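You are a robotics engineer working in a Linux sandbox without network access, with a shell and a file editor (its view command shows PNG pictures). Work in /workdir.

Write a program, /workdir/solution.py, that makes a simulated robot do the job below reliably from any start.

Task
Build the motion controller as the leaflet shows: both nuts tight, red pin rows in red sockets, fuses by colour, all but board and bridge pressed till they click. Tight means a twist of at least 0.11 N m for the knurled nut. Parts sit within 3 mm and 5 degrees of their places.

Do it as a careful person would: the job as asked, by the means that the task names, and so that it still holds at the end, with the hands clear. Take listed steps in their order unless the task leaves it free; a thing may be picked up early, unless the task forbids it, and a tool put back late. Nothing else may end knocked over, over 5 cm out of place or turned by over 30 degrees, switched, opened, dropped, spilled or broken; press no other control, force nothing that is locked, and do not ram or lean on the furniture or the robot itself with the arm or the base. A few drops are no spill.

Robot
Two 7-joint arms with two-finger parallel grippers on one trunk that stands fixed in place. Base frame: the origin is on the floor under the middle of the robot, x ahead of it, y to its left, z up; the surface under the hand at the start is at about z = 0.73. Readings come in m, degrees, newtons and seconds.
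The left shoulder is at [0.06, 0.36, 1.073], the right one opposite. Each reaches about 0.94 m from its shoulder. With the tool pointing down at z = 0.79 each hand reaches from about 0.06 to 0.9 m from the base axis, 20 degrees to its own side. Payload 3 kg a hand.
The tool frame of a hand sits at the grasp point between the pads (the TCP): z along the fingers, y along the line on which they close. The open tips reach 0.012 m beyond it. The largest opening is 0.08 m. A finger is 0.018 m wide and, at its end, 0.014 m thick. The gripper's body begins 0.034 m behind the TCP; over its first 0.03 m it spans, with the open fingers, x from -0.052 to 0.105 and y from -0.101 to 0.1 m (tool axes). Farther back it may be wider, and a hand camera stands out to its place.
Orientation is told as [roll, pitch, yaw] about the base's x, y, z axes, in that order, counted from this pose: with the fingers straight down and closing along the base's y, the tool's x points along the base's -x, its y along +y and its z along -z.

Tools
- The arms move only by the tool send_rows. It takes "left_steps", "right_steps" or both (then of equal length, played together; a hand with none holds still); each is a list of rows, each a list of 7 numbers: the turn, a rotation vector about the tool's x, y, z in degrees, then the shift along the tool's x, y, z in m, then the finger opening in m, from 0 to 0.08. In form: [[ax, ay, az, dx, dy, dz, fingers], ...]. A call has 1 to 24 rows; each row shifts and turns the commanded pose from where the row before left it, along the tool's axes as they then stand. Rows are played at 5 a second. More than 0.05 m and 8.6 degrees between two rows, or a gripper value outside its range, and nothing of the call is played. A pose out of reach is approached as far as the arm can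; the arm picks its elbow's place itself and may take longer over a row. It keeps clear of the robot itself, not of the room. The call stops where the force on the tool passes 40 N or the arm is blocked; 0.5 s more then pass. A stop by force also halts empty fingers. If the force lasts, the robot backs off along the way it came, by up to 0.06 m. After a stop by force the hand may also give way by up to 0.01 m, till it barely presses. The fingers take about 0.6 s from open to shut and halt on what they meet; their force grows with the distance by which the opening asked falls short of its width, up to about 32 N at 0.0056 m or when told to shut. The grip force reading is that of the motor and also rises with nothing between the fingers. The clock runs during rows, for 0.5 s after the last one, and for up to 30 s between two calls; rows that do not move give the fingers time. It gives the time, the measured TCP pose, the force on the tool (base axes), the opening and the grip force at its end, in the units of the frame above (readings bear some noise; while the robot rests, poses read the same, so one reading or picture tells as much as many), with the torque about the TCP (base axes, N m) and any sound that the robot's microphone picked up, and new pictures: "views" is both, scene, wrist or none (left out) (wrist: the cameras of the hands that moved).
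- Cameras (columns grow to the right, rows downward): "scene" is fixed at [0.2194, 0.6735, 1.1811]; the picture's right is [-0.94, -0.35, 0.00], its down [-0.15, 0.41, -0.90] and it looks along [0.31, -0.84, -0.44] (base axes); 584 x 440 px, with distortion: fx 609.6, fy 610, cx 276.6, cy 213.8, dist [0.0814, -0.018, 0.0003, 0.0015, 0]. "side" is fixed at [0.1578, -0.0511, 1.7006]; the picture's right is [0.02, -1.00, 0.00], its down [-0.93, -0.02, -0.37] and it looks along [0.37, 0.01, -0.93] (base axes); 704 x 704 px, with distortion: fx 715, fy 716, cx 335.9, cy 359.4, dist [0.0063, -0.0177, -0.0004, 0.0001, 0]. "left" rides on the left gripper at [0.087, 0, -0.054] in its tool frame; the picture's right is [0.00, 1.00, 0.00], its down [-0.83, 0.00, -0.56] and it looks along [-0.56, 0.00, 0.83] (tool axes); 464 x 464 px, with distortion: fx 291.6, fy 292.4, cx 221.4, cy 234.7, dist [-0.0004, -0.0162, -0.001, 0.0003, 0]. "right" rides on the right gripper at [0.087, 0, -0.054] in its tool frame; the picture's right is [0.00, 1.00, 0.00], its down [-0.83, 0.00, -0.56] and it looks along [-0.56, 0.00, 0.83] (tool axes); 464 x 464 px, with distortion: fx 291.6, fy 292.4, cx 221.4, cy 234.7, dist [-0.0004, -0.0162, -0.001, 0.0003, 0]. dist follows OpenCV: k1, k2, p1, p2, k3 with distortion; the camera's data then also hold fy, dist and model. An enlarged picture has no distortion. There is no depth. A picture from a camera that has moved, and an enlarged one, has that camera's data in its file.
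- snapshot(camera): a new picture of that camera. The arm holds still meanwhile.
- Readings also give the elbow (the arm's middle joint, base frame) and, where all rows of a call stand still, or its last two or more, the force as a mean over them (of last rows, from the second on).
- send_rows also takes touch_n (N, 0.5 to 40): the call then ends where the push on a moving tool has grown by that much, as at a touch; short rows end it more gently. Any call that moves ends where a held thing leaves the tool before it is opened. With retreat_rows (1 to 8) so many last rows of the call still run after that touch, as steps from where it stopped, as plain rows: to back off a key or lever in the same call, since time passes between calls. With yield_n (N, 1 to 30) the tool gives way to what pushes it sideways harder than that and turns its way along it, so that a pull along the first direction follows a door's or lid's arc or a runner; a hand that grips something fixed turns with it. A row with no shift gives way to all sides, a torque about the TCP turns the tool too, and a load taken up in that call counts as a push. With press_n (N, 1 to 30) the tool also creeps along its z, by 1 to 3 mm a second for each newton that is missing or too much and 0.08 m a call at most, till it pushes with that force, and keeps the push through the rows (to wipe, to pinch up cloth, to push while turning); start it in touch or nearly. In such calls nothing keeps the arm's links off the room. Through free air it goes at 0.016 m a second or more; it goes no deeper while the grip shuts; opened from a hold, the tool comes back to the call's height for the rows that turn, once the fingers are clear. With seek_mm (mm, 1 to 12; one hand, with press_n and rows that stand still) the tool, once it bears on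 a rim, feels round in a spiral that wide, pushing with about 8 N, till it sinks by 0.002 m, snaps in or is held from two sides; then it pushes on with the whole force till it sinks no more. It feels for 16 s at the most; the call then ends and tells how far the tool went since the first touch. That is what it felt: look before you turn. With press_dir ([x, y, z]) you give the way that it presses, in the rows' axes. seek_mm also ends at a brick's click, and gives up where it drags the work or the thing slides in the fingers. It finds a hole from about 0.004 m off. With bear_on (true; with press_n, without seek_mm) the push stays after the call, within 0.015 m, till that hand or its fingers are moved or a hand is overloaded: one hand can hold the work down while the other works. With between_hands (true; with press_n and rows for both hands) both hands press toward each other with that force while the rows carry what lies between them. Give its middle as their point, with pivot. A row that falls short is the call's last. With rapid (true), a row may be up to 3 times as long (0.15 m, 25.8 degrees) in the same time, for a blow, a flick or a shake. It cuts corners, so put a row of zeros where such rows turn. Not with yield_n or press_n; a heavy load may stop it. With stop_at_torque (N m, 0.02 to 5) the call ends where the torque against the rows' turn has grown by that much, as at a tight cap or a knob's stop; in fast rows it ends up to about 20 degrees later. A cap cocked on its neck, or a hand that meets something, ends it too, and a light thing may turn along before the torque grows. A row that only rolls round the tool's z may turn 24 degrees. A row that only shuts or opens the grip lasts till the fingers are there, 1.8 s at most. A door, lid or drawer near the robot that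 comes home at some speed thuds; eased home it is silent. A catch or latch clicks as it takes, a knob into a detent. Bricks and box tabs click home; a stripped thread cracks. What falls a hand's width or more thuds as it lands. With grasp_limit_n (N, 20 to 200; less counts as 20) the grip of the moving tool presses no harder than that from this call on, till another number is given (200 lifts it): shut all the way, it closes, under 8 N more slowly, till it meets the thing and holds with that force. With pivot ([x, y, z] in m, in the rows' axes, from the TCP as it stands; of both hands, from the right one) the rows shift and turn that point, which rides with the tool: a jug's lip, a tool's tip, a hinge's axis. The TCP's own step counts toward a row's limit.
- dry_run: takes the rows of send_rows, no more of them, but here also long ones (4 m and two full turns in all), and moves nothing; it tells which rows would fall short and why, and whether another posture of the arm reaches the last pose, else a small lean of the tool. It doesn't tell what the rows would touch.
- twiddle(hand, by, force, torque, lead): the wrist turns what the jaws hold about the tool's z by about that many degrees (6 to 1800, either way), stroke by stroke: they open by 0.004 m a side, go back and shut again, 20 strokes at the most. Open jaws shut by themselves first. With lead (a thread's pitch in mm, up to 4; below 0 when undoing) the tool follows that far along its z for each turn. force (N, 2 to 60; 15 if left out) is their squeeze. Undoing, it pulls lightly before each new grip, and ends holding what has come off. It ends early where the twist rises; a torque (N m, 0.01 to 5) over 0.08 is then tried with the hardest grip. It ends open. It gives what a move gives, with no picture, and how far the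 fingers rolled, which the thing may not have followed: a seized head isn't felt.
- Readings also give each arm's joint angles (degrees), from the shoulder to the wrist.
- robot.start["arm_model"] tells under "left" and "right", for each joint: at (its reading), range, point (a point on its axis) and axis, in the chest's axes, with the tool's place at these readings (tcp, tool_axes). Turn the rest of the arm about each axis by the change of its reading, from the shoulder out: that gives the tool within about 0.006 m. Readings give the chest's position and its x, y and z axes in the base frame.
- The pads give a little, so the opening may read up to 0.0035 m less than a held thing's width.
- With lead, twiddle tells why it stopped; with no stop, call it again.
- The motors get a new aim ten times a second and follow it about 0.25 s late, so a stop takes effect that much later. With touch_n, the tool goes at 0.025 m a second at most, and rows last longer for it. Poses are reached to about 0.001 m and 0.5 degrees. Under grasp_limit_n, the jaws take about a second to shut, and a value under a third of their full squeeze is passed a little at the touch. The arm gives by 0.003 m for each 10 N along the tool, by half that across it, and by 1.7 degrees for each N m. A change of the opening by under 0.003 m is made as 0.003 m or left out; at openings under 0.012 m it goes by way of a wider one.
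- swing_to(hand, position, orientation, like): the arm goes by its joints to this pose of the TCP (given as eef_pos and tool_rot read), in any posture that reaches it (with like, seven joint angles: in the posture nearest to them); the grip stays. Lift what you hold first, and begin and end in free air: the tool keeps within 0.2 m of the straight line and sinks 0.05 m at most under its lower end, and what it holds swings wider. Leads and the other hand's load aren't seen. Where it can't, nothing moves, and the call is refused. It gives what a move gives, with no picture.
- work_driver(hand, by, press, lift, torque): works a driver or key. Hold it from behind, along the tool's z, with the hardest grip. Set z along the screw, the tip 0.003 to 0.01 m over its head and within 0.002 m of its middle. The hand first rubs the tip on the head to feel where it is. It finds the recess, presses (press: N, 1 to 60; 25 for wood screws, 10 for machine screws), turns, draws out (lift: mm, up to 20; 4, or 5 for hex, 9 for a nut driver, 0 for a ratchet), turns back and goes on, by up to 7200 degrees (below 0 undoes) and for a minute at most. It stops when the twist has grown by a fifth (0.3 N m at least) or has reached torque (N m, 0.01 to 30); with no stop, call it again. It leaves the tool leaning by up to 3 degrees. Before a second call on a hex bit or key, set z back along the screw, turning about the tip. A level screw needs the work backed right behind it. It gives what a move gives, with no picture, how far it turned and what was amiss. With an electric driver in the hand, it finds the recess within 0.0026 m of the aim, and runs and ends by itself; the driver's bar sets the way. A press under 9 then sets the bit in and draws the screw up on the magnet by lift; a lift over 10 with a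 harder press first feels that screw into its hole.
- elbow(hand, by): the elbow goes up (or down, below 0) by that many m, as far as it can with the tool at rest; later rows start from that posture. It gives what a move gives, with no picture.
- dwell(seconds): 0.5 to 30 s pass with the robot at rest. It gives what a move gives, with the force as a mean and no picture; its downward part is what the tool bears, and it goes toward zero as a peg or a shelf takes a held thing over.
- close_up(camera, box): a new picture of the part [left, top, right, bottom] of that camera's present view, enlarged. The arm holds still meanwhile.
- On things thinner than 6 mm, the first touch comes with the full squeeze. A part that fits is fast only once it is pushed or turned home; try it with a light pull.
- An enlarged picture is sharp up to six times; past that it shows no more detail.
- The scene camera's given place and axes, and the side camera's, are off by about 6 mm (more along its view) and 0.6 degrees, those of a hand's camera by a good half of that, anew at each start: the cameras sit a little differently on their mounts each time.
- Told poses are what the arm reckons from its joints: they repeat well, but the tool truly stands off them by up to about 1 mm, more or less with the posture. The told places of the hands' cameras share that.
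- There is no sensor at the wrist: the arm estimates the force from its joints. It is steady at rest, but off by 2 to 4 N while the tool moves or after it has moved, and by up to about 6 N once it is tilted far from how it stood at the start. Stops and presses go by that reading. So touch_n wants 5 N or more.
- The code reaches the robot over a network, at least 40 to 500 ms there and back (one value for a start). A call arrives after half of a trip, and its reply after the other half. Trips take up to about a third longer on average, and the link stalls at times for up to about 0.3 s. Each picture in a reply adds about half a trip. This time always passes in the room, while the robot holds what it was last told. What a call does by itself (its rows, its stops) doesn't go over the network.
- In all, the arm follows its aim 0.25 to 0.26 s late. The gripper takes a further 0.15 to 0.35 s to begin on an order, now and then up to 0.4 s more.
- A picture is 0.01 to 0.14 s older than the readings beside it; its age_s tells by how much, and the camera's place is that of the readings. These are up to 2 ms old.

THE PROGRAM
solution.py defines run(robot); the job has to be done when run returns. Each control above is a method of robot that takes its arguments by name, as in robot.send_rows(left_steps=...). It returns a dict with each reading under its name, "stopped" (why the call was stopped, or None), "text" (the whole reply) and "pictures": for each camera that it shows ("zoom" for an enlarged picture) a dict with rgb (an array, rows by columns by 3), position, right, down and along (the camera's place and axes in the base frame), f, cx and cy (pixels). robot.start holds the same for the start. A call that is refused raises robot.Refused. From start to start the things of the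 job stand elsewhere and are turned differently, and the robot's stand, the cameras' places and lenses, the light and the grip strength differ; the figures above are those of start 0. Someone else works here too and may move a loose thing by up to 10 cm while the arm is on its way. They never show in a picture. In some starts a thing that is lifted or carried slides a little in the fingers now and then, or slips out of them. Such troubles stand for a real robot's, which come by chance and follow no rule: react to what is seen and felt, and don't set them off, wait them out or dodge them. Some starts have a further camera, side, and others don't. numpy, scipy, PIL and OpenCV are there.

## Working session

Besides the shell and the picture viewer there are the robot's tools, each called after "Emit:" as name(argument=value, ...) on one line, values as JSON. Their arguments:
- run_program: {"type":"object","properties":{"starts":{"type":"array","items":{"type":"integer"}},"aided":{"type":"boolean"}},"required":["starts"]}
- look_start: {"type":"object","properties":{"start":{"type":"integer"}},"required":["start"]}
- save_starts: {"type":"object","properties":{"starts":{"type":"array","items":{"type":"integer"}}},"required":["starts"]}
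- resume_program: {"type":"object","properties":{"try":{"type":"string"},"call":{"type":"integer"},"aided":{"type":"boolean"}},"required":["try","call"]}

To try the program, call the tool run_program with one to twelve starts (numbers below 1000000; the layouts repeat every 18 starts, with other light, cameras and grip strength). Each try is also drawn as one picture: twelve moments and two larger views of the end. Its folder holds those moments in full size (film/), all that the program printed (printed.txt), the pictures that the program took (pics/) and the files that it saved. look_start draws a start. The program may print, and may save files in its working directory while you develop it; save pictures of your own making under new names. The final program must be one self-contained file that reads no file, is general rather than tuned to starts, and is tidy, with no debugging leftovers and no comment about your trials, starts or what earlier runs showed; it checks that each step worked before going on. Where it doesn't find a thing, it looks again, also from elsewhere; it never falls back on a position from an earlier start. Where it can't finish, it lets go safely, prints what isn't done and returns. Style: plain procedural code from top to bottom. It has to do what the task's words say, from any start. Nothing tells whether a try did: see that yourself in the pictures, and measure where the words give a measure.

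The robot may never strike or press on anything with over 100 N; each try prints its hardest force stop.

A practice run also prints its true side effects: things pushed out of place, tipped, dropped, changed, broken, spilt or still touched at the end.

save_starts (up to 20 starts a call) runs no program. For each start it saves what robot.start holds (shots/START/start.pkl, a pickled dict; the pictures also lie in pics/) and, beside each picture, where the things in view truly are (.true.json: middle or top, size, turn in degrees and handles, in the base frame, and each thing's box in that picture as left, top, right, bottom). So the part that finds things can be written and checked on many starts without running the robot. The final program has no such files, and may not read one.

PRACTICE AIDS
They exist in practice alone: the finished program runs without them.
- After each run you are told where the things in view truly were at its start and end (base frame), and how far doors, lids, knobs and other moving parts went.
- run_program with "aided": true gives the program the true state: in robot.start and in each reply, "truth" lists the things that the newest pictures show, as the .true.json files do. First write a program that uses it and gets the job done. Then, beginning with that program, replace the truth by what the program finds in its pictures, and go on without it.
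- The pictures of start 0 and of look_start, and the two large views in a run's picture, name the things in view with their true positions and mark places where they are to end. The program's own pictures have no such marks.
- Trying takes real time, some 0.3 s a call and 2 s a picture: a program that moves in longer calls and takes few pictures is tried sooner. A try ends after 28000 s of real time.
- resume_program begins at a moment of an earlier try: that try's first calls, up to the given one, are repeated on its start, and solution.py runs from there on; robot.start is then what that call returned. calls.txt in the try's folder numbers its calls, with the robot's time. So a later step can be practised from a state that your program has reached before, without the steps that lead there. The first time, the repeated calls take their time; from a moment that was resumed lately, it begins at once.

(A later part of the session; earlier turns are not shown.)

```bash
cd /workdir && cat src/e_motion.py src/f_look.py
```

```text
# ---------------------------------------------------------------------------------------------
# Moving the arms
# ---------------------------------------------------------------------------------------------

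WIDEST = 0.08
LINK_MARGINS = np.array([15] * 9 + [5] * 2) * MM
TRUNK = np.vstack([lump((-300, -600, 0), (175, 600, 745)), lump((-300, -120, 0), (100, 120, 1200))])
TABLE = lump((0, -2000, 0), (2000, 2000, 730))
PARKED = {"right": hand_pose((0.42, -0.37, 1.05)), "left": hand_pose((0.42, 0.40, 1.05))}


def reading(hand, name):
    return np.array(state["reply"][f"{hand}_{name}"])


def told_pose(hand):
    rotation = Rotation.from_euler("xyz", reading(hand, "tool_rot"), degrees=True).as_matrix()
    return pose(reading(hand, "eef_pos"), rotation) @ FINGERS_DOWN


def posture(hand):
    return (reading(hand, "joint angles") - JOINT_ZERO) * JOINT_SIGN


def settle(hand, reply, target=None):
    """Takes in a reply; says whether the hand has come to its target."""
    state["reply"] = reply
    arm = arms[hand]
    arm["at"] = told_pose(hand) @ arm["bias"]
    if target is None or reply["stopped"]:
        return False
    distance, angle = apart(arm["at"], target)
    if distance > 3 * MM or angle > 1.5:
        return False
    arm["at"] = target
    return True


def rows_between(start, target, opening, step):
    distance, angle = apart(start, target)
    count = int(max(1, np.ceil(distance / step), np.ceil(angle / min(8.0, step * 400))))
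    way = to_vector(inverse(start) @ target) / count
    return [[*np.degrees(way[3:]), *Rotation.from_rotvec(-row * way[3:]).apply(way[:3]), opening]
            for row in range(count)]


def slide(hand, *targets, step=0.03, **options):
    """Moves the tool in straight lines through the targets; says whether it got to the last."""
    arm = arms[hand]
    rows = []
    for start, target in zip((arm["at"], *targets), targets):
        rows += rows_between(start, target, arm["opening"], step)
    for first in range(0, len(rows), 24):
        reply = state["robot"].send_rows(**{hand + "_steps": np.array(rows[first:first + 24]).tolist()}, **options)
        if reply["stopped"]:
            break
    return settle(hand, reply, targets[-1])


def set_fingers(hand, opening, **options):
    """Opens or shuts the fingers; gives the gap that they have come to."""
    arm = arms[hand]
    arm["opening"] = float(np.clip(opening, 0, WIDEST))
    row = [0.0] * 6 + [arm["opening"]]
    settle(hand, state["robot"].send_rows(**{hand + "_steps": [row]}, **options), arm["at"])
    return float(reading(hand, "finger_gap"))


def padded(lumps, margin):
    return lumps + np.r_[np.zeros(15), margin]


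def tool_lumps(opening, kind=None, held=None):
    """The hand, and the part that it holds, each with the margin that it needs."""
    lumps = [finger_lumps(opening), padded(PALM, 3 * MM)]
    return np.vstack(lumps + ([] if kind is None else [placed(held, BULK[kind])]))


def present_tool(hand):
    arm = arms[hand]
    gap = max(float(reading(hand, "finger_gap")), arm["opening"])
    return tool_lumps(gap, arm["thing"]["kind"], arm["held"]) if arm["thing"] else tool_lumps(gap)


def present_arm(hand):
    return arm_lumps(hand, posture(hand), present_tool(hand))


def obstacles(*skipped):
    """The room and the things that stand in it."""
    skipped += tuple(arm["thing"] for arm in arms.values())
    return np.vstack([state["room"]] + [placed(thing["pose"], BULK[thing["kind"]]) for thing in things
                                        if thing["pose"] is not None and all(thing is not one for one in skipped)])


def ceiling():
    """The height of the tallest thing on the table."""
    return np.max(corners_of(obstacles()[len(state["room"]):])[:, 2], initial=state["table"])


def headroom(tool, lumps):
    """By how much the tool has to rise to be well above all the things on the table."""
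    return ceiling() + 0.018 - corners_of(placed(tool, lumps))[:, 2].min()


def airspace():
    return np.vstack([state["room"], lump((200, -700, 0), (950, 450, ceiling() / MM))])


def arm_room(hand, angles, around):
    """The clearance of the arm's links, beyond the margin that they need."""
    lumps = arm_lumps(hand, angles, np.zeros((0, 16)))
    lumps[..., 15] += LINK_MARGINS
    return np.minimum(clearance(lumps[..., 2:, :], around, 0.03), clearance(lumps[..., 3:, :], TRUNK, 0.03))


def good_postures(hand, tool, around, near=None):
    """The postures for a pose of the tool in which the links are clear, with their costs, best first."""
    found = all_postures(hand, tool)
    cost = strain(found) + (0 if near is None else (((found - near) / 150) ** 2).sum(1))
    order = np.argsort(cost)
    order = np.r_[order[:10], order[10::1 + len(order) // 60]]
    if not len(order):
        return found, cost
    room = arm_room(hand, found[order], around)
    cost = cost[order] + np.maximum(1 - room / 0.03, 0)
    keep = np.argsort(cost)
    keep = keep[room[keep] > 0]
    return found[order][keep], cost[keep]


def follow(hand, angles, tool):
    """The posture to which the arm comes when its tool goes a short way; None if it can't."""
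    found = all_postures(hand, tool)
    change = np.abs(found - angles).max(1) if len(found) else [np.inf]
    return found[np.argmin(((found - angles) ** 2).sum(1))] if np.min(change) < 45 else None


def swing_is_clear(hand, start, end, around, tool):
    sweep = np.abs(end - start).max()
    share = np.linspace(0, 1, int(sweep / 2) + 4)
    path = start + share[:, None] * (end - start)
    places = tool_pose(hand, path)
    points = places[:, :3, 3]
    if (points[:, 2].min() < min(points[0, 2], points[-1, 2]) - 0.04
            or np.linalg.norm(points - points[0] - share[:, None] * (points[-1] - points[0]), axis=1).max() > 0.17):
        return False
    room = clearance(placed(places, tool), around, 0.03)
    allowed = np.minimum(room[0] + share * sweep * 0.2 * MM, room[-1] + (1 - share) * sweep * 0.2 * MM) - MM
    if (room < np.minimum(allowed, 0.012)).any():
        return False
    room = arm_room(hand, path, around)
    return room.min() >= min(room[0] - MM, room[-1] - MM, 0)


def is_clear(hand, angles, around, tool, margin=0.0):
    return (arm_room(hand, angles, around) > min(margin, 0)
            and clearance(placed(tool_pose(hand, angles), tool), around, 0.03) > margin)


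def find_path(hand, end, around):
    """Postures through which the arm can swing to the last one."""
    start, tool = posture(hand), present_tool(hand)
    if swing_is_clear(hand, start, end, around, tool):
        return [end]
    first, last = tool_pose(hand, start), tool_pose(hand, end)
    stops = [follow(hand, angles, raised(place, height) @ shift(z=-back))
             for angles, place in ((start, first), (end, last)) for height, back in ((0.05, 0), (0.1, 0.03), (0, 0.08))]
    for share in (0.5, 0.25, 0.75):
        between = start + share * (end - start)
        for offset in ((0, 0, 0.07), (-0.06, 0, 0.14), (-0.12, 0, 0.2), (0, 0.1, 0.1), (0, -0.1, 0.1)):
            stops.append(follow(hand, between, pose(offset) @ tool_pose(hand, between)))
    stops += [np.r_[angles[:6], roll] for angles in good_postures(hand, PARKED[hand], around)[0][:1]
              for roll in (start[6], (start[6] + end[6]) / 2, end[6])]
    stops = [stop for stop in stops if stop is not None and is_clear(hand, stop, around, tool, 0.012)]
    leaving = [stop for stop in stops if swing_is_clear(hand, start, stop, around, tool)]
    coming = [stop for stop in stops if swing_is_clear(hand, stop, end, around, tool)]
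    paths = [[one, end] if one is two else [one, two, end] for one in leaving for two in coming]
    for path in sorted(paths, key=lambda path: np.abs(np.diff([start] + path, axis=0)).max(1).sum() + 40 * len(path)):
        if len(path) == 2 or swing_is_clear(hand, path[0], path[1], around, tool):
            return path
    return None


def swing(hand, target, angles=None):
    """Takes the hand through free air to the target; the other arm makes way if it has to."""
    other = OTHER[hand]
    rise = headroom(arms[hand]["at"], present_tool(hand))
    if rise > 5 * MM:
        slide(hand, raised(arms[hand]["at"], rise))
    fixed = airspace()
    if angles is None:
        choice = good_postures(hand, target, fixed, posture(hand))[0]
        if not len(choice):
            raise Trouble(f"the {hand} arm can't reach its place")
        angles = choice[0]
    around = np.vstack([fixed, padded(present_arm(other), 5 * MM)])
    clear = is_clear(hand, angles, around, present_tool(hand), -3 * MM)
    path = find_path(hand, angles, around) if clear else None
    if path is None and apart(arms[other]["at"], PARKED[other])[0] > 0.02 and target is not PARKED[hand]:
        park(other)
        return swing(hand, target, angles)
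    if path is None:
        raise Trouble(f"the {hand} arm has no free way")
    for stop in path:
        place = target if stop is angles else tool_pose(hand, stop)
        orientation = Rotation.from_matrix((place @ FINGERS_DOWN)[:3, :3]).as_euler("xyz", degrees=True)
        try:
            reply = state["robot"].swing_to(hand=hand, position=place[:3, 3].tolist(), orientation=orientation.tolist(),
                                            like=(stop * JOINT_SIGN + JOINT_ZERO).tolist())
        except state["robot"].Refused as refusal:
            raise Trouble(f"a swing of the {hand} arm was refused: {refusal}")
        if not settle(hand, reply, place) and (reply["stopped"] or apart(arms[hand]["at"], place)[0] > 0.01):
            raise Trouble(f"the {hand} arm was stopped on its way: {reply['stopped']}")


def park(hand):
    if apart(arms[hand]["at"], PARKED[hand])[0] > 0.02:
        swing(hand, PARKED[hand])


# ---------------------------------------------------------------------------------------------
# The hand cameras
# ---------------------------------------------------------------------------------------------

MOUNT = pose((0.087, 0, -0.054), np.c_[(0, 1, 0), unit(np.array([-0.8269, 0, -0.5623])),
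                                       unit(np.array([-0.5623, 0, 0.8269]))])


def camera_pose(shot):
    left, _, right = np.linalg.svd(np.c_[shot["right"], shot["down"], shot["along"]])
    return pose(shot["position"], left @ right)


def whole_view(hand, tool=None):
    """What the hand's camera covers, without a picture."""
    arm = arms[hand]
    return dict(arm["lens"], pose=(arm["at"] if tool is None else tool) @ arm["mount"])


def take_picture(hand, box):
    arm = arms[hand]
    shot = state["robot"].close_up(camera=hand, box=[int(side) for side in box])["pictures"]["zoom"]
    arm["at"] = camera_pose(shot) @ inverse(MOUNT)
    arm["bias"] = inverse(told_pose(hand)) @ arm["at"]
    return develop(shot, arm["at"] @ arm["mount"], arm["gains"])


def look_at(hand, points, margin=0.005):
    """An enlarged picture that holds the points, as far as the camera sees them."""
    view = whole_view(hand)
    full = view["size"]
    depth = np.maximum(moved(inverse(view["pose"]), points)[:, 2:], 0.03)
    pixels = np.clip(project(view, points), 0, full)
    low = np.maximum(pixels - margin * view["f"] / depth, 0).min(0)
    high = np.minimum(pixels + margin * view["f"] / depth, full).max(0)
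    size = int(np.clip((high - low).max(), full / 6, full))
    corner = np.clip((low + high - size) / 2, 0, full - size).astype(int)
    return take_picture(hand, (*corner, *(corner + size)))


def outline(kind, place):
    model = MODELS[kind]
    return moved(place, np.where(SIGNS < 0, model["low"].min(0), model["high"].max(0)))


def fingers_seen(hand):
    return finger_pair(float(reading(hand, "finger_gap"))), arms[hand]["at"]


def calibrate(hand):
    """Finds how the camera really sits on the hand, from where it sees the open fingers."""
    arm = arms[hand]
    fingers = fingers_seen(hand)[0]
    picture = dict(take_picture(hand, (0, 0, arm["lens"]["size"], arm["lens"]["size"])), pose=MOUNT)
    way = unit(MOUNT[:3, 3])
    guesses = best_matches(picture, fingers, [pose(way * depth * MM) for depth in range(-9, 10, 3)], 0.009,
                           normal=way, detail=200)
    slack = (6, 6, 6, 0.3, 0.3, 0.3)
    place, share = max((fit_pose([picture], fingers, guess, slack, windows=(8, 6, 4, 3, 2, 1.5))
                        for _, _, guess in guesses), key=lambda fit: fit[1])
    if share < 0.45:
        return False
    arm["mount"] = inverse(place) @ MOUNT
    pads = [moved(arm["at"], np.where(SIGNS < 0, fingers["low"][piece], fingers["high"][piece])) for piece in (0, 3)]
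    pictures = [dict(look_at(hand, pad, 0.008), pose=MOUNT) for pad in pads]
    place, share = fit_pose(pictures, fingers, place, slack, windows=(5, 4, 3, 2, 1.5))
    arm["mount"] = inverse(place) @ MOUNT
    return True


def begin(robot):
    cv2.setNumThreads(1)
    state.update(robot=robot, reply=robot.start, table=0.73, room=TABLE)
    things.clear()
    for hand, arm in arms.items():
        shot = robot.start["pictures"][hand]
        arm.update(at=told_pose(hand), bias=np.eye(4), opening=WIDEST, thing=None, held=None, mount=MOUNT,
                   gains=wood_gains(shot["rgb"]),
                   lens=dict(f=shot["f"], centre=np.array([shot["cx"], shot["cy"]]), size=len(shot["rgb"])))


def viewpoint(eye, yaw, pitch):
    """The pose of the tool that has its camera at this place."""
    place = hand_pose((0, 0, 0), yaw, pitch)
    return pose(np.array(eye) - moved(place, MOUNT[:3, 3])) @ place
```

```bash
cd /workdir && cat src/g_survey.py
```

```text
# ---------------------------------------------------------------------------------------------
# Finding the things on the table
# ---------------------------------------------------------------------------------------------

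def resting(kind, point, lying):
    """The pose of a part that is turned like this and rests on the table with its middle over the point."""
    model = MODELS[kind]
    middle = moved(lying, middle_of(model))
    lowest = moved(lying, model["corners"])[:, 2].min()
    return shift(point[0] - middle[0], point[1] - middle[1], state["table"] - lowest) @ lying


def rest_poses(kind, point):
    yaws = range(0, 360 if kind in LYING else SYMMETRY.get(kind, 360), 6 if kind in LARGE else 15)
    return [resting(kind, point, turn("z", yaw) @ LYING.get(kind, np.eye(4))) for yaw in yaws]


def centre_of(kind, place):
    return moved(place, middle_of(MODELS[kind]))


def size_of(kind):
    return np.linalg.norm(MODELS[kind]["high"].max(0) - MODELS[kind]["low"].min(0))


def cover(pictures, points, margin):
    """Takes what the points enclose, with a margin, out of the search in these pictures."""
    for picture in pictures:
        depth = moved(inverse(picture["pose"]), points)[:, 2]
        if depth.min() > 0.01:
            hull = cv2.convexHull(np.int32(np.clip(project(picture, points), -9999, 9999)))
            cv2.fillConvexPoly(picture["open"], hull, 0)
            cv2.polylines(picture["open"], [hull], True, 0, 1 + int(2 * margin * picture["f"] / depth.mean()))


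def values_at(picture, plane, points):
    """The plane's values where the picture shows the points, and 0 elsewhere."""
    u, v = np.moveaxis(np.rint(project(picture, points)).astype(int), -1, 0)
    shown = (np.minimum(u, v) >= 0) & (np.maximum(u, v) < len(plane))
    return plane[v * shown, u * shown] * shown


def shown_share(picture, kind, place):
    return values_at(picture, picture["open"], outline(kind, place)).mean()


def table_shows(pictures, colour, xs, ys):
    """Where on a grid in the table's plane any of the pictures has this colour."""
    points = np.stack(np.meshgrid(xs, ys, [state["table"]], indexing="ij"), -1)[:, :, 0]
    return np.max([values_at(picture, picture["shares"][COLOURS.index(colour)] * picture["open"], points)
                   for picture in pictures], 0) > 127


def find_wall(pictures):
    """The wall beside the table's right edge, as a lump."""
    xs, ys = np.arange(0.42, 0.8, 0.02), np.arange(-0.9, -0.3, 0.002)
    edge = ys[ndimage.minimum_filter1d(table_shows(pictures, "wood", xs, ys), 9, origin=-4).argmax(1)]
    first, second = np.triu_indices(len(xs), 5)
    slope = np.median((edge[first] - edge[second]) / (xs[first] - xs[second]))
    foot = shift(0, np.median(edge - slope * xs)) @ turn("z", np.degrees(np.arctan(slope)))
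    return placed(foot, lump((-500, -300, 0), (1500, -20, 2000)))


def find_leaflets(pictures):
    """What stands at the back of the table, as a row of lumps that lean like the leaflets."""
    xs, ys = np.arange(0.56, 1.1, 0.002), np.arange(-0.7, 0.7, 0.01)
    wood = table_shows(pictures, "wood", xs, ys).T
    begins = (table_shows(pictures, "grey", xs, ys).T & ~ndimage.maximum_filter1d(wood, 3, origin=-1)
              & (ndimage.uniform_filter1d(np.float32(wood), 41, origin=-20) < 0.3))
    feet = ndimage.median_filter(np.where(begins.any(1), xs[begins.argmax(1)], xs[-1]), 9)
    feet = ndimage.grey_opening(feet, 11)
    return np.vstack([placed(shift(x, y, state["table"]) @ turn("y", 25.9), lump((0, -10, 0), (120, 10, 310), 3))
                      for x, y in zip(feet, ys)])


def patches(kind, pictures):
    """The middles of the patches that have the colour and about the size of this kind of thing."""
    found, size = [], size_of(kind)
    height = np.ptp(moved(LYING.get(kind, np.eye(4)), MODELS[kind]["corners"])[:, 2])
    for picture in pictures:
        whole = np.array([(0, 0), (picture["size"],) * 2])
        mask = np.uint8(evidence(picture, COLOURS.index(KINDS[kind][1]), *whole) > 0.1)
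        mask = cv2.morphologyEx(mask, cv2.MORPH_CLOSE, np.ones((5, 5), np.uint8))
        _, _, boxes, middles = cv2.connectedComponentsWithStats(mask)
        for box, middle in zip(boxes[1:], middles[1:]):
            point = on_level(picture, middle, state["table"] + 0.65 * height)
            scale = moved(inverse(picture["pose"]), point)[2] / picture["f"]
            share = np.sqrt(box[4]) * scale / size
            if share > 0.1 and box[2:4].max() * scale < 2.5 * size:
                found.append((-abs(share - 0.5), point))
    found = [point for _, point in sorted(found, key=lambda patch: -patch[0])]
    return [point for index, point in enumerate(found)
            if all(np.linalg.norm(point - earlier) > size / 4 for earlier in found[:index])]


def judge(kind, place, pictures, rim):
    """How well all the pictures that look there bear out a part at this pose."""
    size = size_of(kind)
    scores = [(shown_share(picture, kind, place), picture) for picture in pictures]
    scores = [(shown ** 2 * picture["f"], best_matches(picture, MODELS[kind], [place], 0.004 + size / 30, rim=rim))
              for shown, picture in scores if shown > (0.2 if size > 0.1 else 0.7)]
    scores = np.array([(weight, matches[0][1]) for weight, matches in scores] + [(30, 0)])
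    return np.average(scores[:, 1], weights=scores[:, 0])


def search(kind, pictures):
    """Where the pictures show things of this kind: (score, pose), best first."""
    found, size, model = [], size_of(kind), MODELS[kind]
    vivid = KINDS[kind][1] not in ("grey", "black")
    rim = 0 if vivid else min(size / 9, 0.006)
    for point in patches(kind, pictures)[:8 if size > 0.2 else 30]:
        poses = rest_poses(kind, point)
        picture = max(pictures, key=lambda view: shown_share(view, kind, poses[0]) ** 3 * view["f"]
                      - 100 * np.linalg.norm(view["pose"][:3, 3] - point))
        for _, _, place in best_matches(picture, model, poses, size / 2, detail=90 if size > 0.1 else 36, rim=rim)[:1]:
            place, edges = fit_pose([picture], model, place, (size * 50, size * 50, 0.3, 0.3, 0.3, 5))
            colours = judge(kind, place, pictures, rim)
            found.append((np.sqrt(max(colours, 0) * max(edges - 0.25, 0.3 * vivid)), place))
    found.sort(key=lambda match: -match[0])
    centres = np.array([centre_of(kind, place) for _, place in found])
    return [match for index, match in enumerate(found)
            if (np.linalg.norm((centres[:index] - centres[index])[:, :2], axis=1) > 0.015).all()]


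def overview(hand):
    """The camera's whole picture and two enlarged ones, with the robot itself left out of the search."""
    size = arms[hand]["lens"]["size"]
    part = int(0.58 * size)
    pictures = [take_picture(hand, box) for box in ((0, 0, size, size), (0, 0, part, part), (size - part, 0, size, part))]
    pictures[0]["open"][int(0.96 * size):] = 0
    fingers = placed(arms[hand]["at"], finger_lumps(float(reading(hand, "finger_gap"))))
    for lumps in np.split(fingers, 2) + list(present_arm(OTHER[hand])[:, None]):
        cover(pictures, corners_of(lumps), 0.002)
    return pictures


def tour(offset):
    """Pictures of the whole table; the offset gives other points of view."""
    pictures = []
    for hand, columns in (("right", (-0.36, -0.10)), ("left", (0.18,))):
        park(OTHER[hand])
        rows = [(0.39, 20), (0.55, 0)]
        for y in columns:
            for x, pitch in rows:
                swing(hand, viewpoint((x + offset[0], y + offset[1], 1.13), 0, pitch))
                if arms[hand]["mount"] is MOUNT:
                    calibrate(hand)
                pictures += overview(hand)
            rows.reverse()
    return pictures


def cover_room(pictures):
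    """Leaves the floor, the wall and the leaflets out of the search."""
    for picture in pictures:
        points = on_level(picture, np.indices(picture["open"].shape).T, state["table"])
        wall = state["wall"][0]
        beyond = ((points - wall[:3]) @ wall[3:12].reshape(3, 3))[..., 1] < wall[13] + 0.02
        picture["open"][beyond | (points[..., 0] < 0.2)] = 0
    for one in state["leaflets"]:
        cover(pictures, corners_of(one[None]), 0.003)


def cover_things(pictures, *skipped):
    for thing in things:
        if thing["pose"] is not None and all(thing is not one for one in skipped):
            cover(pictures, moved(thing["pose"], MODELS[thing["kind"]]["corners"]), 0.003)


def all_of(kind):
    return [thing for thing in things if thing["kind"] == kind]


def take_stock(pictures, kinds):
    """Adds the things of these kinds that are not yet known."""
    for kind in kinds:
        missing = KINDS[kind][0] - len(all_of(kind))
        for score, place in search(kind, pictures)[:missing] if missing else ():
            if score > 0.22:
                things.append(dict(kind=kind, pose=place, seated=False))
                cover(pictures, moved(place, MODELS[kind]["corners"]), 0.003)


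def survey():
    """Finds the wall, the leaflets and all the parts; looks again from elsewhere while any are missing."""
    for hand in HANDS:
        if arms[hand]["at"][2, 3] < 1.03:
            slide(hand, raised(arms[hand]["at"], 1.04 - arms[hand]["at"][2, 3]))
    for offset in ((0, 0), (0.03, 0.07), (-0.02, -0.05)):
        pictures = tour(offset)
        state.update(wall=find_wall(pictures), leaflets=np.zeros((0, 16)))
        cover_room(pictures)
        cover_things(pictures)
        take_stock(pictures, ("board", "power supply"))
        state["leaflets"] = find_leaflets(pictures)
        state["room"] = np.vstack([TABLE, state["wall"], state["leaflets"]])
        cover_room(pictures)
        take_stock(pictures, KINDS)
        missing = [kind for kind, (count, _) in KINDS.items() if len(all_of(kind)) < count]
        if not missing:
            return
    raise Trouble("not found: " + ", ".join(missing))
```

```bash
cd /workdir && cat src/h_plan.py
```

```text
# ---------------------------------------------------------------------------------------------
# Grips, and plans that take a part from where it lies to its seat
# ---------------------------------------------------------------------------------------------

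# Grips from above in which a part can be seated: closing axis, width, middle, height of the fingertips.
TOP_GRIPS = {"board": [("y", 15.9, 2.5, -3, 12.5), ("x", 18.9, 2.5, -3, 12.5)], "nut": [("y", 17.8, 0, 0, 6.5)],
             "driver": [("y", 14.85, 0, 0, 8)], "block": [("y", 13, 0, 0, 7)], "post": [("y", 14.4, 0, 0, 30)],
             "radio": [("x", 23.4, 0, 0, 1.5), ("y", 12.9, 0, 0, 5.6)], "bridge": [("y", 48.2, 0, 0, 1.2), ("x", 47.1, 0, 0, 7.8)],
             "fan": [("y", 40, 0, 0, 8)], **dict.fromkeys(FUSES, [("y", 5.5, 0, 0, 7.5)])}
# Boxes by whose opposite faces a part can be held in other ways: corners and closing axes.
HOLDS = {"driver": [((-7.85, -10.2, 0), (7.85, 10.2, 5.1), "xy"), ((-4.8, -7.4, 6.5), (4.8, 7.4, 17.5), "xy"),
                    ((-6.4, -1, -6), (6.4, 1, 17.5), "z")],
         "block": [((-8.5, -6.5, 0), (8.5, 6.5, 15), "xy"), ((-6.8, -3.3, -8), (6.8, 3.3, 15), "z")],
         "radio": [((-11.7, -7.65, 0), (11.7, 7.65, 5.1), "xy")],
         "post": [((-2, -7.2, 0), (2, 7.2, 49), "y")], "fan": [((-20, -20, 0), (20, 20, 20), "xyz")],
         "nut": [((-2, -8.9, 4), (2, 8.9, 14), "y"), ((-4.5, -4.5, 0), (4.5, 4.5, 14), "z")], "board": [], "bridge": [],
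         **dict.fromkeys(FUSES, [((-9.2, -2.3, 0), (9.2, 2.3, 11), "xy"), ((-7, -0.8, -6.5), (7, 0.8, 13), "z")])}
ACROSS = {"x": turn("z", 90) @ FINGERS_DOWN, "y": FINGERS_DOWN, "z": turn("x", 90) @ FINGERS_DOWN}
HALF_TURN = turn("z", 180)
PICK_PLAY, SEAT_PLAY, NARROWEST = 8 * MM, 4 * MM, 12.5 * MM
BACK, LIFT = 0.05, 0.04


def opened(grip, play):
    return max(grip["width"] + play, NARROWEST)


def twins(kind):
    """The turns about its z that leave a part as it was, but for the half turn."""
    return [turn("z", angle) for angle in range(0, 180, SYMMETRY.get(kind, 180))]


def top_grips(kind):
    """The grips in which a part can be seated. A grip's pose is that of the tool in the part's frame."""
    grips = []
    for rank, (axis, width, x, y, tip) in enumerate(TOP_GRIPS[kind]):
        for lean in (0,) if kind == "nut" else (0, 15, -15, 30, -30):
            height = tip + 6 * np.cos(np.radians(lean)) + 7.5 * abs(np.sin(np.radians(lean)))
            place = pose(np.array([x, y, height]) * MM) @ ACROSS[axis] @ turn("y", lean) @ shift(z=-6 * MM)
            grips += [dict(pose=place @ side, width=width * MM, cost=0.3 * rank + abs(lean) / 10)
                      for side in (np.eye(4), HALF_TURN)[:1 if kind in SYMMETRY else 2]]
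    return grips


def alike(kind, grip):
    """The grips that can't be told from this one once the part is in the hand."""
    turns = twins(kind) + [twin @ HALF_TURN for twin in twins(kind) if kind in SYMMETRY]
    return [dict(grip, pose=twin @ grip["pose"]) for twin in turns]


def side_grips(kind, place, around, top=np.inf):
    """Any grips for a part at this pose, with the fingertips on it no higher than top."""
    grips = []
    model = MODELS[kind]
    own = BULK[kind] if kind in ("nut", "post") else np.vstack(
        [lump(low / MM, high / MM) for low, high in zip(model["low"], model["high"])])
    offsets = np.array([(x, 0, z) for x in np.arange(-22, 22.1, 1) for z in np.arange(-22, 22.1, 1)]) * MM
    for (low, high, axes), twin in itertools.product(HOLDS[kind], twins(kind)):
        low, high = np.array(low) * MM, np.array(high) * MM
        for axis, lean in itertools.product(axes, range(0, 360, 15)):
            frame = twin @ pose((low + high) / 2) @ ACROSS[axis] @ turn("y", lean)
            across, along = (place @ frame)[2, 1:3]
            if along > -0.55 or abs(across) > 0.45:
                continue
            sizes = np.where(np.arange(3) == "xyz".index(axis), 0, high - low)
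            width = (high - low).sum() - sizes.sum()
            grid = np.stack(np.meshgrid(*[np.linspace(-0.45, 0.45, 8 if size else 1) * size for size in sizes]), -1)
            face = moved(inverse(frame) @ twin, grid.reshape(-1, 3) + (low + high) / 2) - offsets[:, None]
            touched = within(face[..., 0], -8 * MM, 8 * MM, MM) * within(face[..., 2], -6 * MM, 11 * MM, MM)
            area = touched.mean(1) * sizes[sizes > 0].prod() / MM ** 2
            cost = 25 / (area + 0.1) + np.linalg.norm(offsets - (0, 0, -4 * MM), axis=1) / 0.04 + 2 * (1 + along)
            poses = np.tile(frame, (len(offsets), 1, 1))
            poses[:, :3, 3] = moved(frame, offsets)
            tips = corners_of(finger_lumps(width)[::3])
            fitting = (area > 10) & ((poses[:, :3, 3] + (tips @ frame[:3, :3].T).max(0))[:, 2] < top)
            fitting &= (place @ poses)[:, 2, 3] + (tips @ (place @ frame)[2, :3]).min() > state["table"] + 0.5 * MM
            order = np.nonzero(fitting)[0][np.argsort(cost[fitting])][:40]
            if not len(order):
                continue
            free = clearance(placed(poses[order], finger_lumps(width + 1.2 * MM)), own, MM) > 0
            fingers = finger_lumps(max(width + PICK_PLAY, NARROWEST))
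            free &= clearance(placed(place @ poses[order], fingers), around, MM) > 0
            grips += [dict(pose=poses[best] @ side, width=width, cost=cost[best])
                      for best in order[free][:1] for side in (np.eye(4), HALF_TURN)]
    return grips


def surroundings(*skipped):
    """The obstacles, with a margin round all but the table."""
    around = padded(obstacles(*skipped), 1.5 * MM)
    around[0] = lump((0, -2000, 0), (2000, 2000, state["table"] / MM))
    return around


def line_of_sight(eye, point):
    way = point - eye
    axes = Rotation.align_vectors([way], [(0, 0, 1)])[0].as_matrix()
    return placed(pose(eye, axes), lump((0, 0, 20), (0, 0, np.linalg.norm(way) / MM - 8), 1))


def access(hand, tool, opening, around, ends):
    """How the arm can have its tool at this pose and go from there to each end: (cost, posture at the first end)."""
    stops = [tool @ from_vector(share * to_vector(inverse(tool) @ end)) for end in ends for share in (0.15, 0.35, 0.6, 1)]
    lumps = placed(np.array([tool] + stops), tool_lumps(opening))
    if clearance(lumps, around, MM).min() <= 0:
        return None
    tightness = 1 - clearance(lumps, around[1:], 5 * MM).min() / (5 * MM)
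    for angles, cost in list(zip(*good_postures(hand, tool, around)))[:3]:
        postures = [follow(hand, angles, end) for end in ends]
        if all(one is not None for one in postures):
            return max(cost, *strain(np.array(postures))) + tightness, postures[0]
    return None


def way_to_pick(hand, kind, place, grip, around):
    """The cheapest way to take the part in a grip like this one."""
    ways = []
    for one in alike(kind, grip) if grip.get("alike") else [grip]:
        tool = place @ one["pose"]
        rise = max(headroom(tool, tool_lumps(one["width"], kind, inverse(one["pose"]))), LIFT)
        start = tool @ shift(z=rise / tool[2, 2])
        found = access(hand, tool, opened(one, PICK_PLAY), around, [start, raised(tool, rise)])
        if found:
            sight = line_of_sight(moved(tool @ shift(z=-BACK), MOUNT[:3, 3]), centre_of(kind, place))
            hidden = clearance(sight, around[1:], MM) <= 0
            ways.append(dict(hand=hand, grip=one, start=start, angles=found[1], cost=found[0] + one["cost"] + 3 * hidden))
    return min(ways, key=lambda way: way["cost"], default=None)


def way_to_seat(hand, kind, seat, grip, around):
    """The cheapest way to seat a part that is held in this grip, with the turn that it is to have there."""
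    ways = []
    for twin in alike(kind, dict(pose=np.eye(4))):
        tool = seat @ twin["pose"] @ grip["pose"]
        start = raised(tool, max(headroom(tool, tool_lumps(grip["width"], kind, inverse(grip["pose"]))), LIFT))
        found = access(hand, tool, opened(grip, SEAT_PLAY), around, [start])
        if found:
            ways.append(dict(hand=hand, grip=grip, start=start, angles=found[1], cost=found[0], twin=twin["pose"]))
    return min(ways, key=lambda way: way["cost"], default=None)


def ways_to_seat(thing, seat):
    around = surroundings(thing)
    ways = [way_to_seat(hand, thing["kind"], seat, grip, around) for hand in HANDS for grip in top_grips(thing["kind"])]
    return sorted(filter(None, ways), key=lambda way: way["cost"] + way["grip"]["cost"])


def direct_plan(kind, place, endings, around):
    """One hand picks the part and seats it."""
    plans = []
    for ending in endings if place[2, 2] > 0.7 else ():
        if plans and ending["cost"] + ending["grip"]["cost"] > min(plan["cost"] for plan in plans):
            break
        pick = way_to_pick(ending["hand"], kind, place, dict(ending["grip"], alike=True), around)
        if pick:
            plans.append(dict(pick=pick, ending=ending, cost=pick["cost"] + ending["cost"]))
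    return min(plans, key=lambda plan: plan["cost"], default=None)


def hands_clear(given, taken):
    """The least gap between two hands that hold a part in these grips, or come to them and leave them."""
    gaps = []
    for one, two in ((given, taken), (taken, given)):
        way = np.array([one["pose"] @ shift(z=-back) for back in (0, 0.01, 0.025, BACK)])
        moving, still = placed(way, hand_lumps(opened(one, PICK_PLAY))), placed(two["pose"], hand_lumps(two["width"]))
        gaps += [clearance(moving[:, :6], still[:6], 0.02).min() + 2 * MM, clearance(moving[:, 6:], still, 0.02).min()]
    return min(gaps)


def find_meeting(giver, given, taken, around):
    """A pose of the part in the air at which both hands can hold it, with their postures."""
    taker = OTHER[giver]
    ways = given["pose"][:3, 2], taken["pose"][:3, 2]
    up, towards = unit(-ways[0] - ways[1]), unit(ways[1] - ways[0]) * (1 if giver == "left" else -1)
    upright = pose(rotation=np.array([np.cross(towards, up), towards, up]))
    meetings = []
    for yaw, roll, pitch in sorted(itertools.product((0, 30, -30, 60, -60), (0, 20, -20), (0, -25, 25)),
                                   key=lambda turns: np.abs(turns).sum()):
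        for point in MEETING_POINTS:
            place = pose(point) @ turn("z", yaw) @ turn("x", roll) @ turn("y", pitch) @ upright
            tools = place @ given["pose"], place @ taken["pose"]
            first = access(giver, tools[0], WIDEST / 2, around, [tools[0], tools[0] @ shift(z=-BACK)])
            if not first:
                continue
            both = np.vstack([around, arm_lumps(giver, first[1], np.zeros((0, 16)))])
            second = access(taker, tools[1], WIDEST / 2, both, [tools[1] @ shift(z=-BACK)])
            if second:
                over = clearance(placed(pose((*point[:2], 0)), lump((0, 0, 740), (0, 0, 850))), around[1:], 0.06)
                meetings.append(dict(place=place, angles={giver: first[1], taker: second[1]},
                                     cost=first[0] + second[0] + 1 - max(over, 0) / 0.06))
        if len(meetings) >= 12:
            break
    return min(meetings, key=lambda meeting: meeting["cost"], default=None)


MEETING_POINTS = ((0.42, 0.0, 0.9), (0.46, 0.1, 0.9), (0.46, -0.08, 0.94))


def passing_plan(kind, place, endings, around):
    """One hand picks the part and passes it to the other, which seats it."""
    grips = side_grips(kind, place, around, (TOP_GRIPS[kind][0][4] - 1.4) * MM)
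    picks = [way_to_pick(hand, kind, place, grip, around) for grip in grips
             for hand in {OTHER[ending["hand"]] for ending in endings}]
    pairs = [(pick["cost"] + ending["cost"] + ending["grip"]["cost"], pick, ending, taken)
             for pick in filter(None, picks) for ending in endings if ending["hand"] != pick["hand"]
             for taken in alike(kind, ending["grip"])]
    plans = []
    for cost, pick, ending, taken in sorted(pairs, key=lambda pair: pair[0]):
        if plans and (len(plans) > 3 or cost + 2 > min(plan["cost"] for plan in plans)):
            break
        gap = hands_clear(pick["grip"], taken)
        meeting = gap > 3 * MM and find_meeting(pick["hand"], pick["grip"], taken, around)
        if meeting:
            plans.append(dict(pick=pick, ending=ending, taken=taken, meeting=meeting, cost=cost + meeting["cost"]))
    return min(plans, key=lambda plan: plan["cost"], default=None)


def best_plan(kind, place, endings, around):
    return (direct_plan(kind, place, endings, around)
            or (passing_plan(kind, place, endings, around) if place[2, 2] < 0.9 else None))


def ways_to_lift(kind, place, around):
    """The ways in which either hand can take the part at all, the best first."""
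    upright = place[2, 2] > 0.9
    grips = [dict(grip, alike=True) for grip in top_grips(kind)] if upright else side_grips(kind, place, around)
    picks = [way_to_pick(hand, kind, place, grip, around) for grip in grips for hand in HANDS]
    return sorted(filter(None, picks), key=lambda pick: pick["cost"])


def free_spots(thing):
    """Points on the table, among the other things, where there is room for this one; the best first."""
    known = np.array([other["pose"][:3, 3] for other in things if other["pose"] is not None])
    points = np.array([(x, y, state["table"] + 0.02) for x in np.arange(0.3, 0.66, 0.02)
                       for y in np.arange(-0.3, 0.24, 0.02)])
    points = points[(points[:, 0] > known[:, 0].min() - 0.04)]
    probes = np.tile(lump((0, 0, -15), (0, 0, 40)), (len(points), 1, 1))
    probes[:, 0, :3] += points
    room = clearance(probes, obstacles(thing)[1:], 0.2) - min(size_of(thing["kind"]) / 2, 0.055)
    cost = np.linalg.norm(points[:, :2] - (0.45, 0), axis=1) + 4 * np.maximum(0.05 - room, 0)
    points = points[room > 0.012][np.argsort(cost[room > 0.012])]
    return [point for index, point in enumerate(points)
            if (np.linalg.norm(points[:index] - point, axis=1) > 0.025).all()] + list(points[::7])


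def moving_plan(thing, endings, later):
    """One hand puts the part down at a spot from which there is a plan for it among the later obstacles."""
    kind, place, around = thing["kind"], thing["pose"], surroundings(thing)
    picks = ways_to_lift(kind, place, around)[:4]
    plans = []
    for point in free_spots(thing)[:10] if picks else ():
        for yaw in range(0, 360, 45):
            spot = resting(kind, point, turn("z", yaw) @ pose(rotation=place[:3, :3]))
            if clearance(placed(spot, BULK[kind]), around[1:]) < 8 * MM:
                continue
            drops = [(pick, way_to_pick(pick["hand"], kind, spot, dict(pick["grip"], alike=False), around)) for pick in picks]
            drops = [(pick["cost"] + drop["cost"], pick, drop) for pick, drop in drops if drop]
            if drops:
                cost, pick, drop = min(drops, key=lambda one: one[0])
                plans.append(dict(pick=pick, drop=drop, spot=spot, cost=cost))
        if len(plans) >= 12:
            break
    good = []
    for plan in sorted(plans, key=lambda plan: plan["cost"]):
        onward = best_plan(kind, plan["spot"], endings, later)
        if onward:
            good.append(dict(plan, cost=plan["cost"] + onward["cost"]))
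        if len(good) >= 3:
            break
    return min(good, key=lambda plan: plan["cost"], default=None)
```

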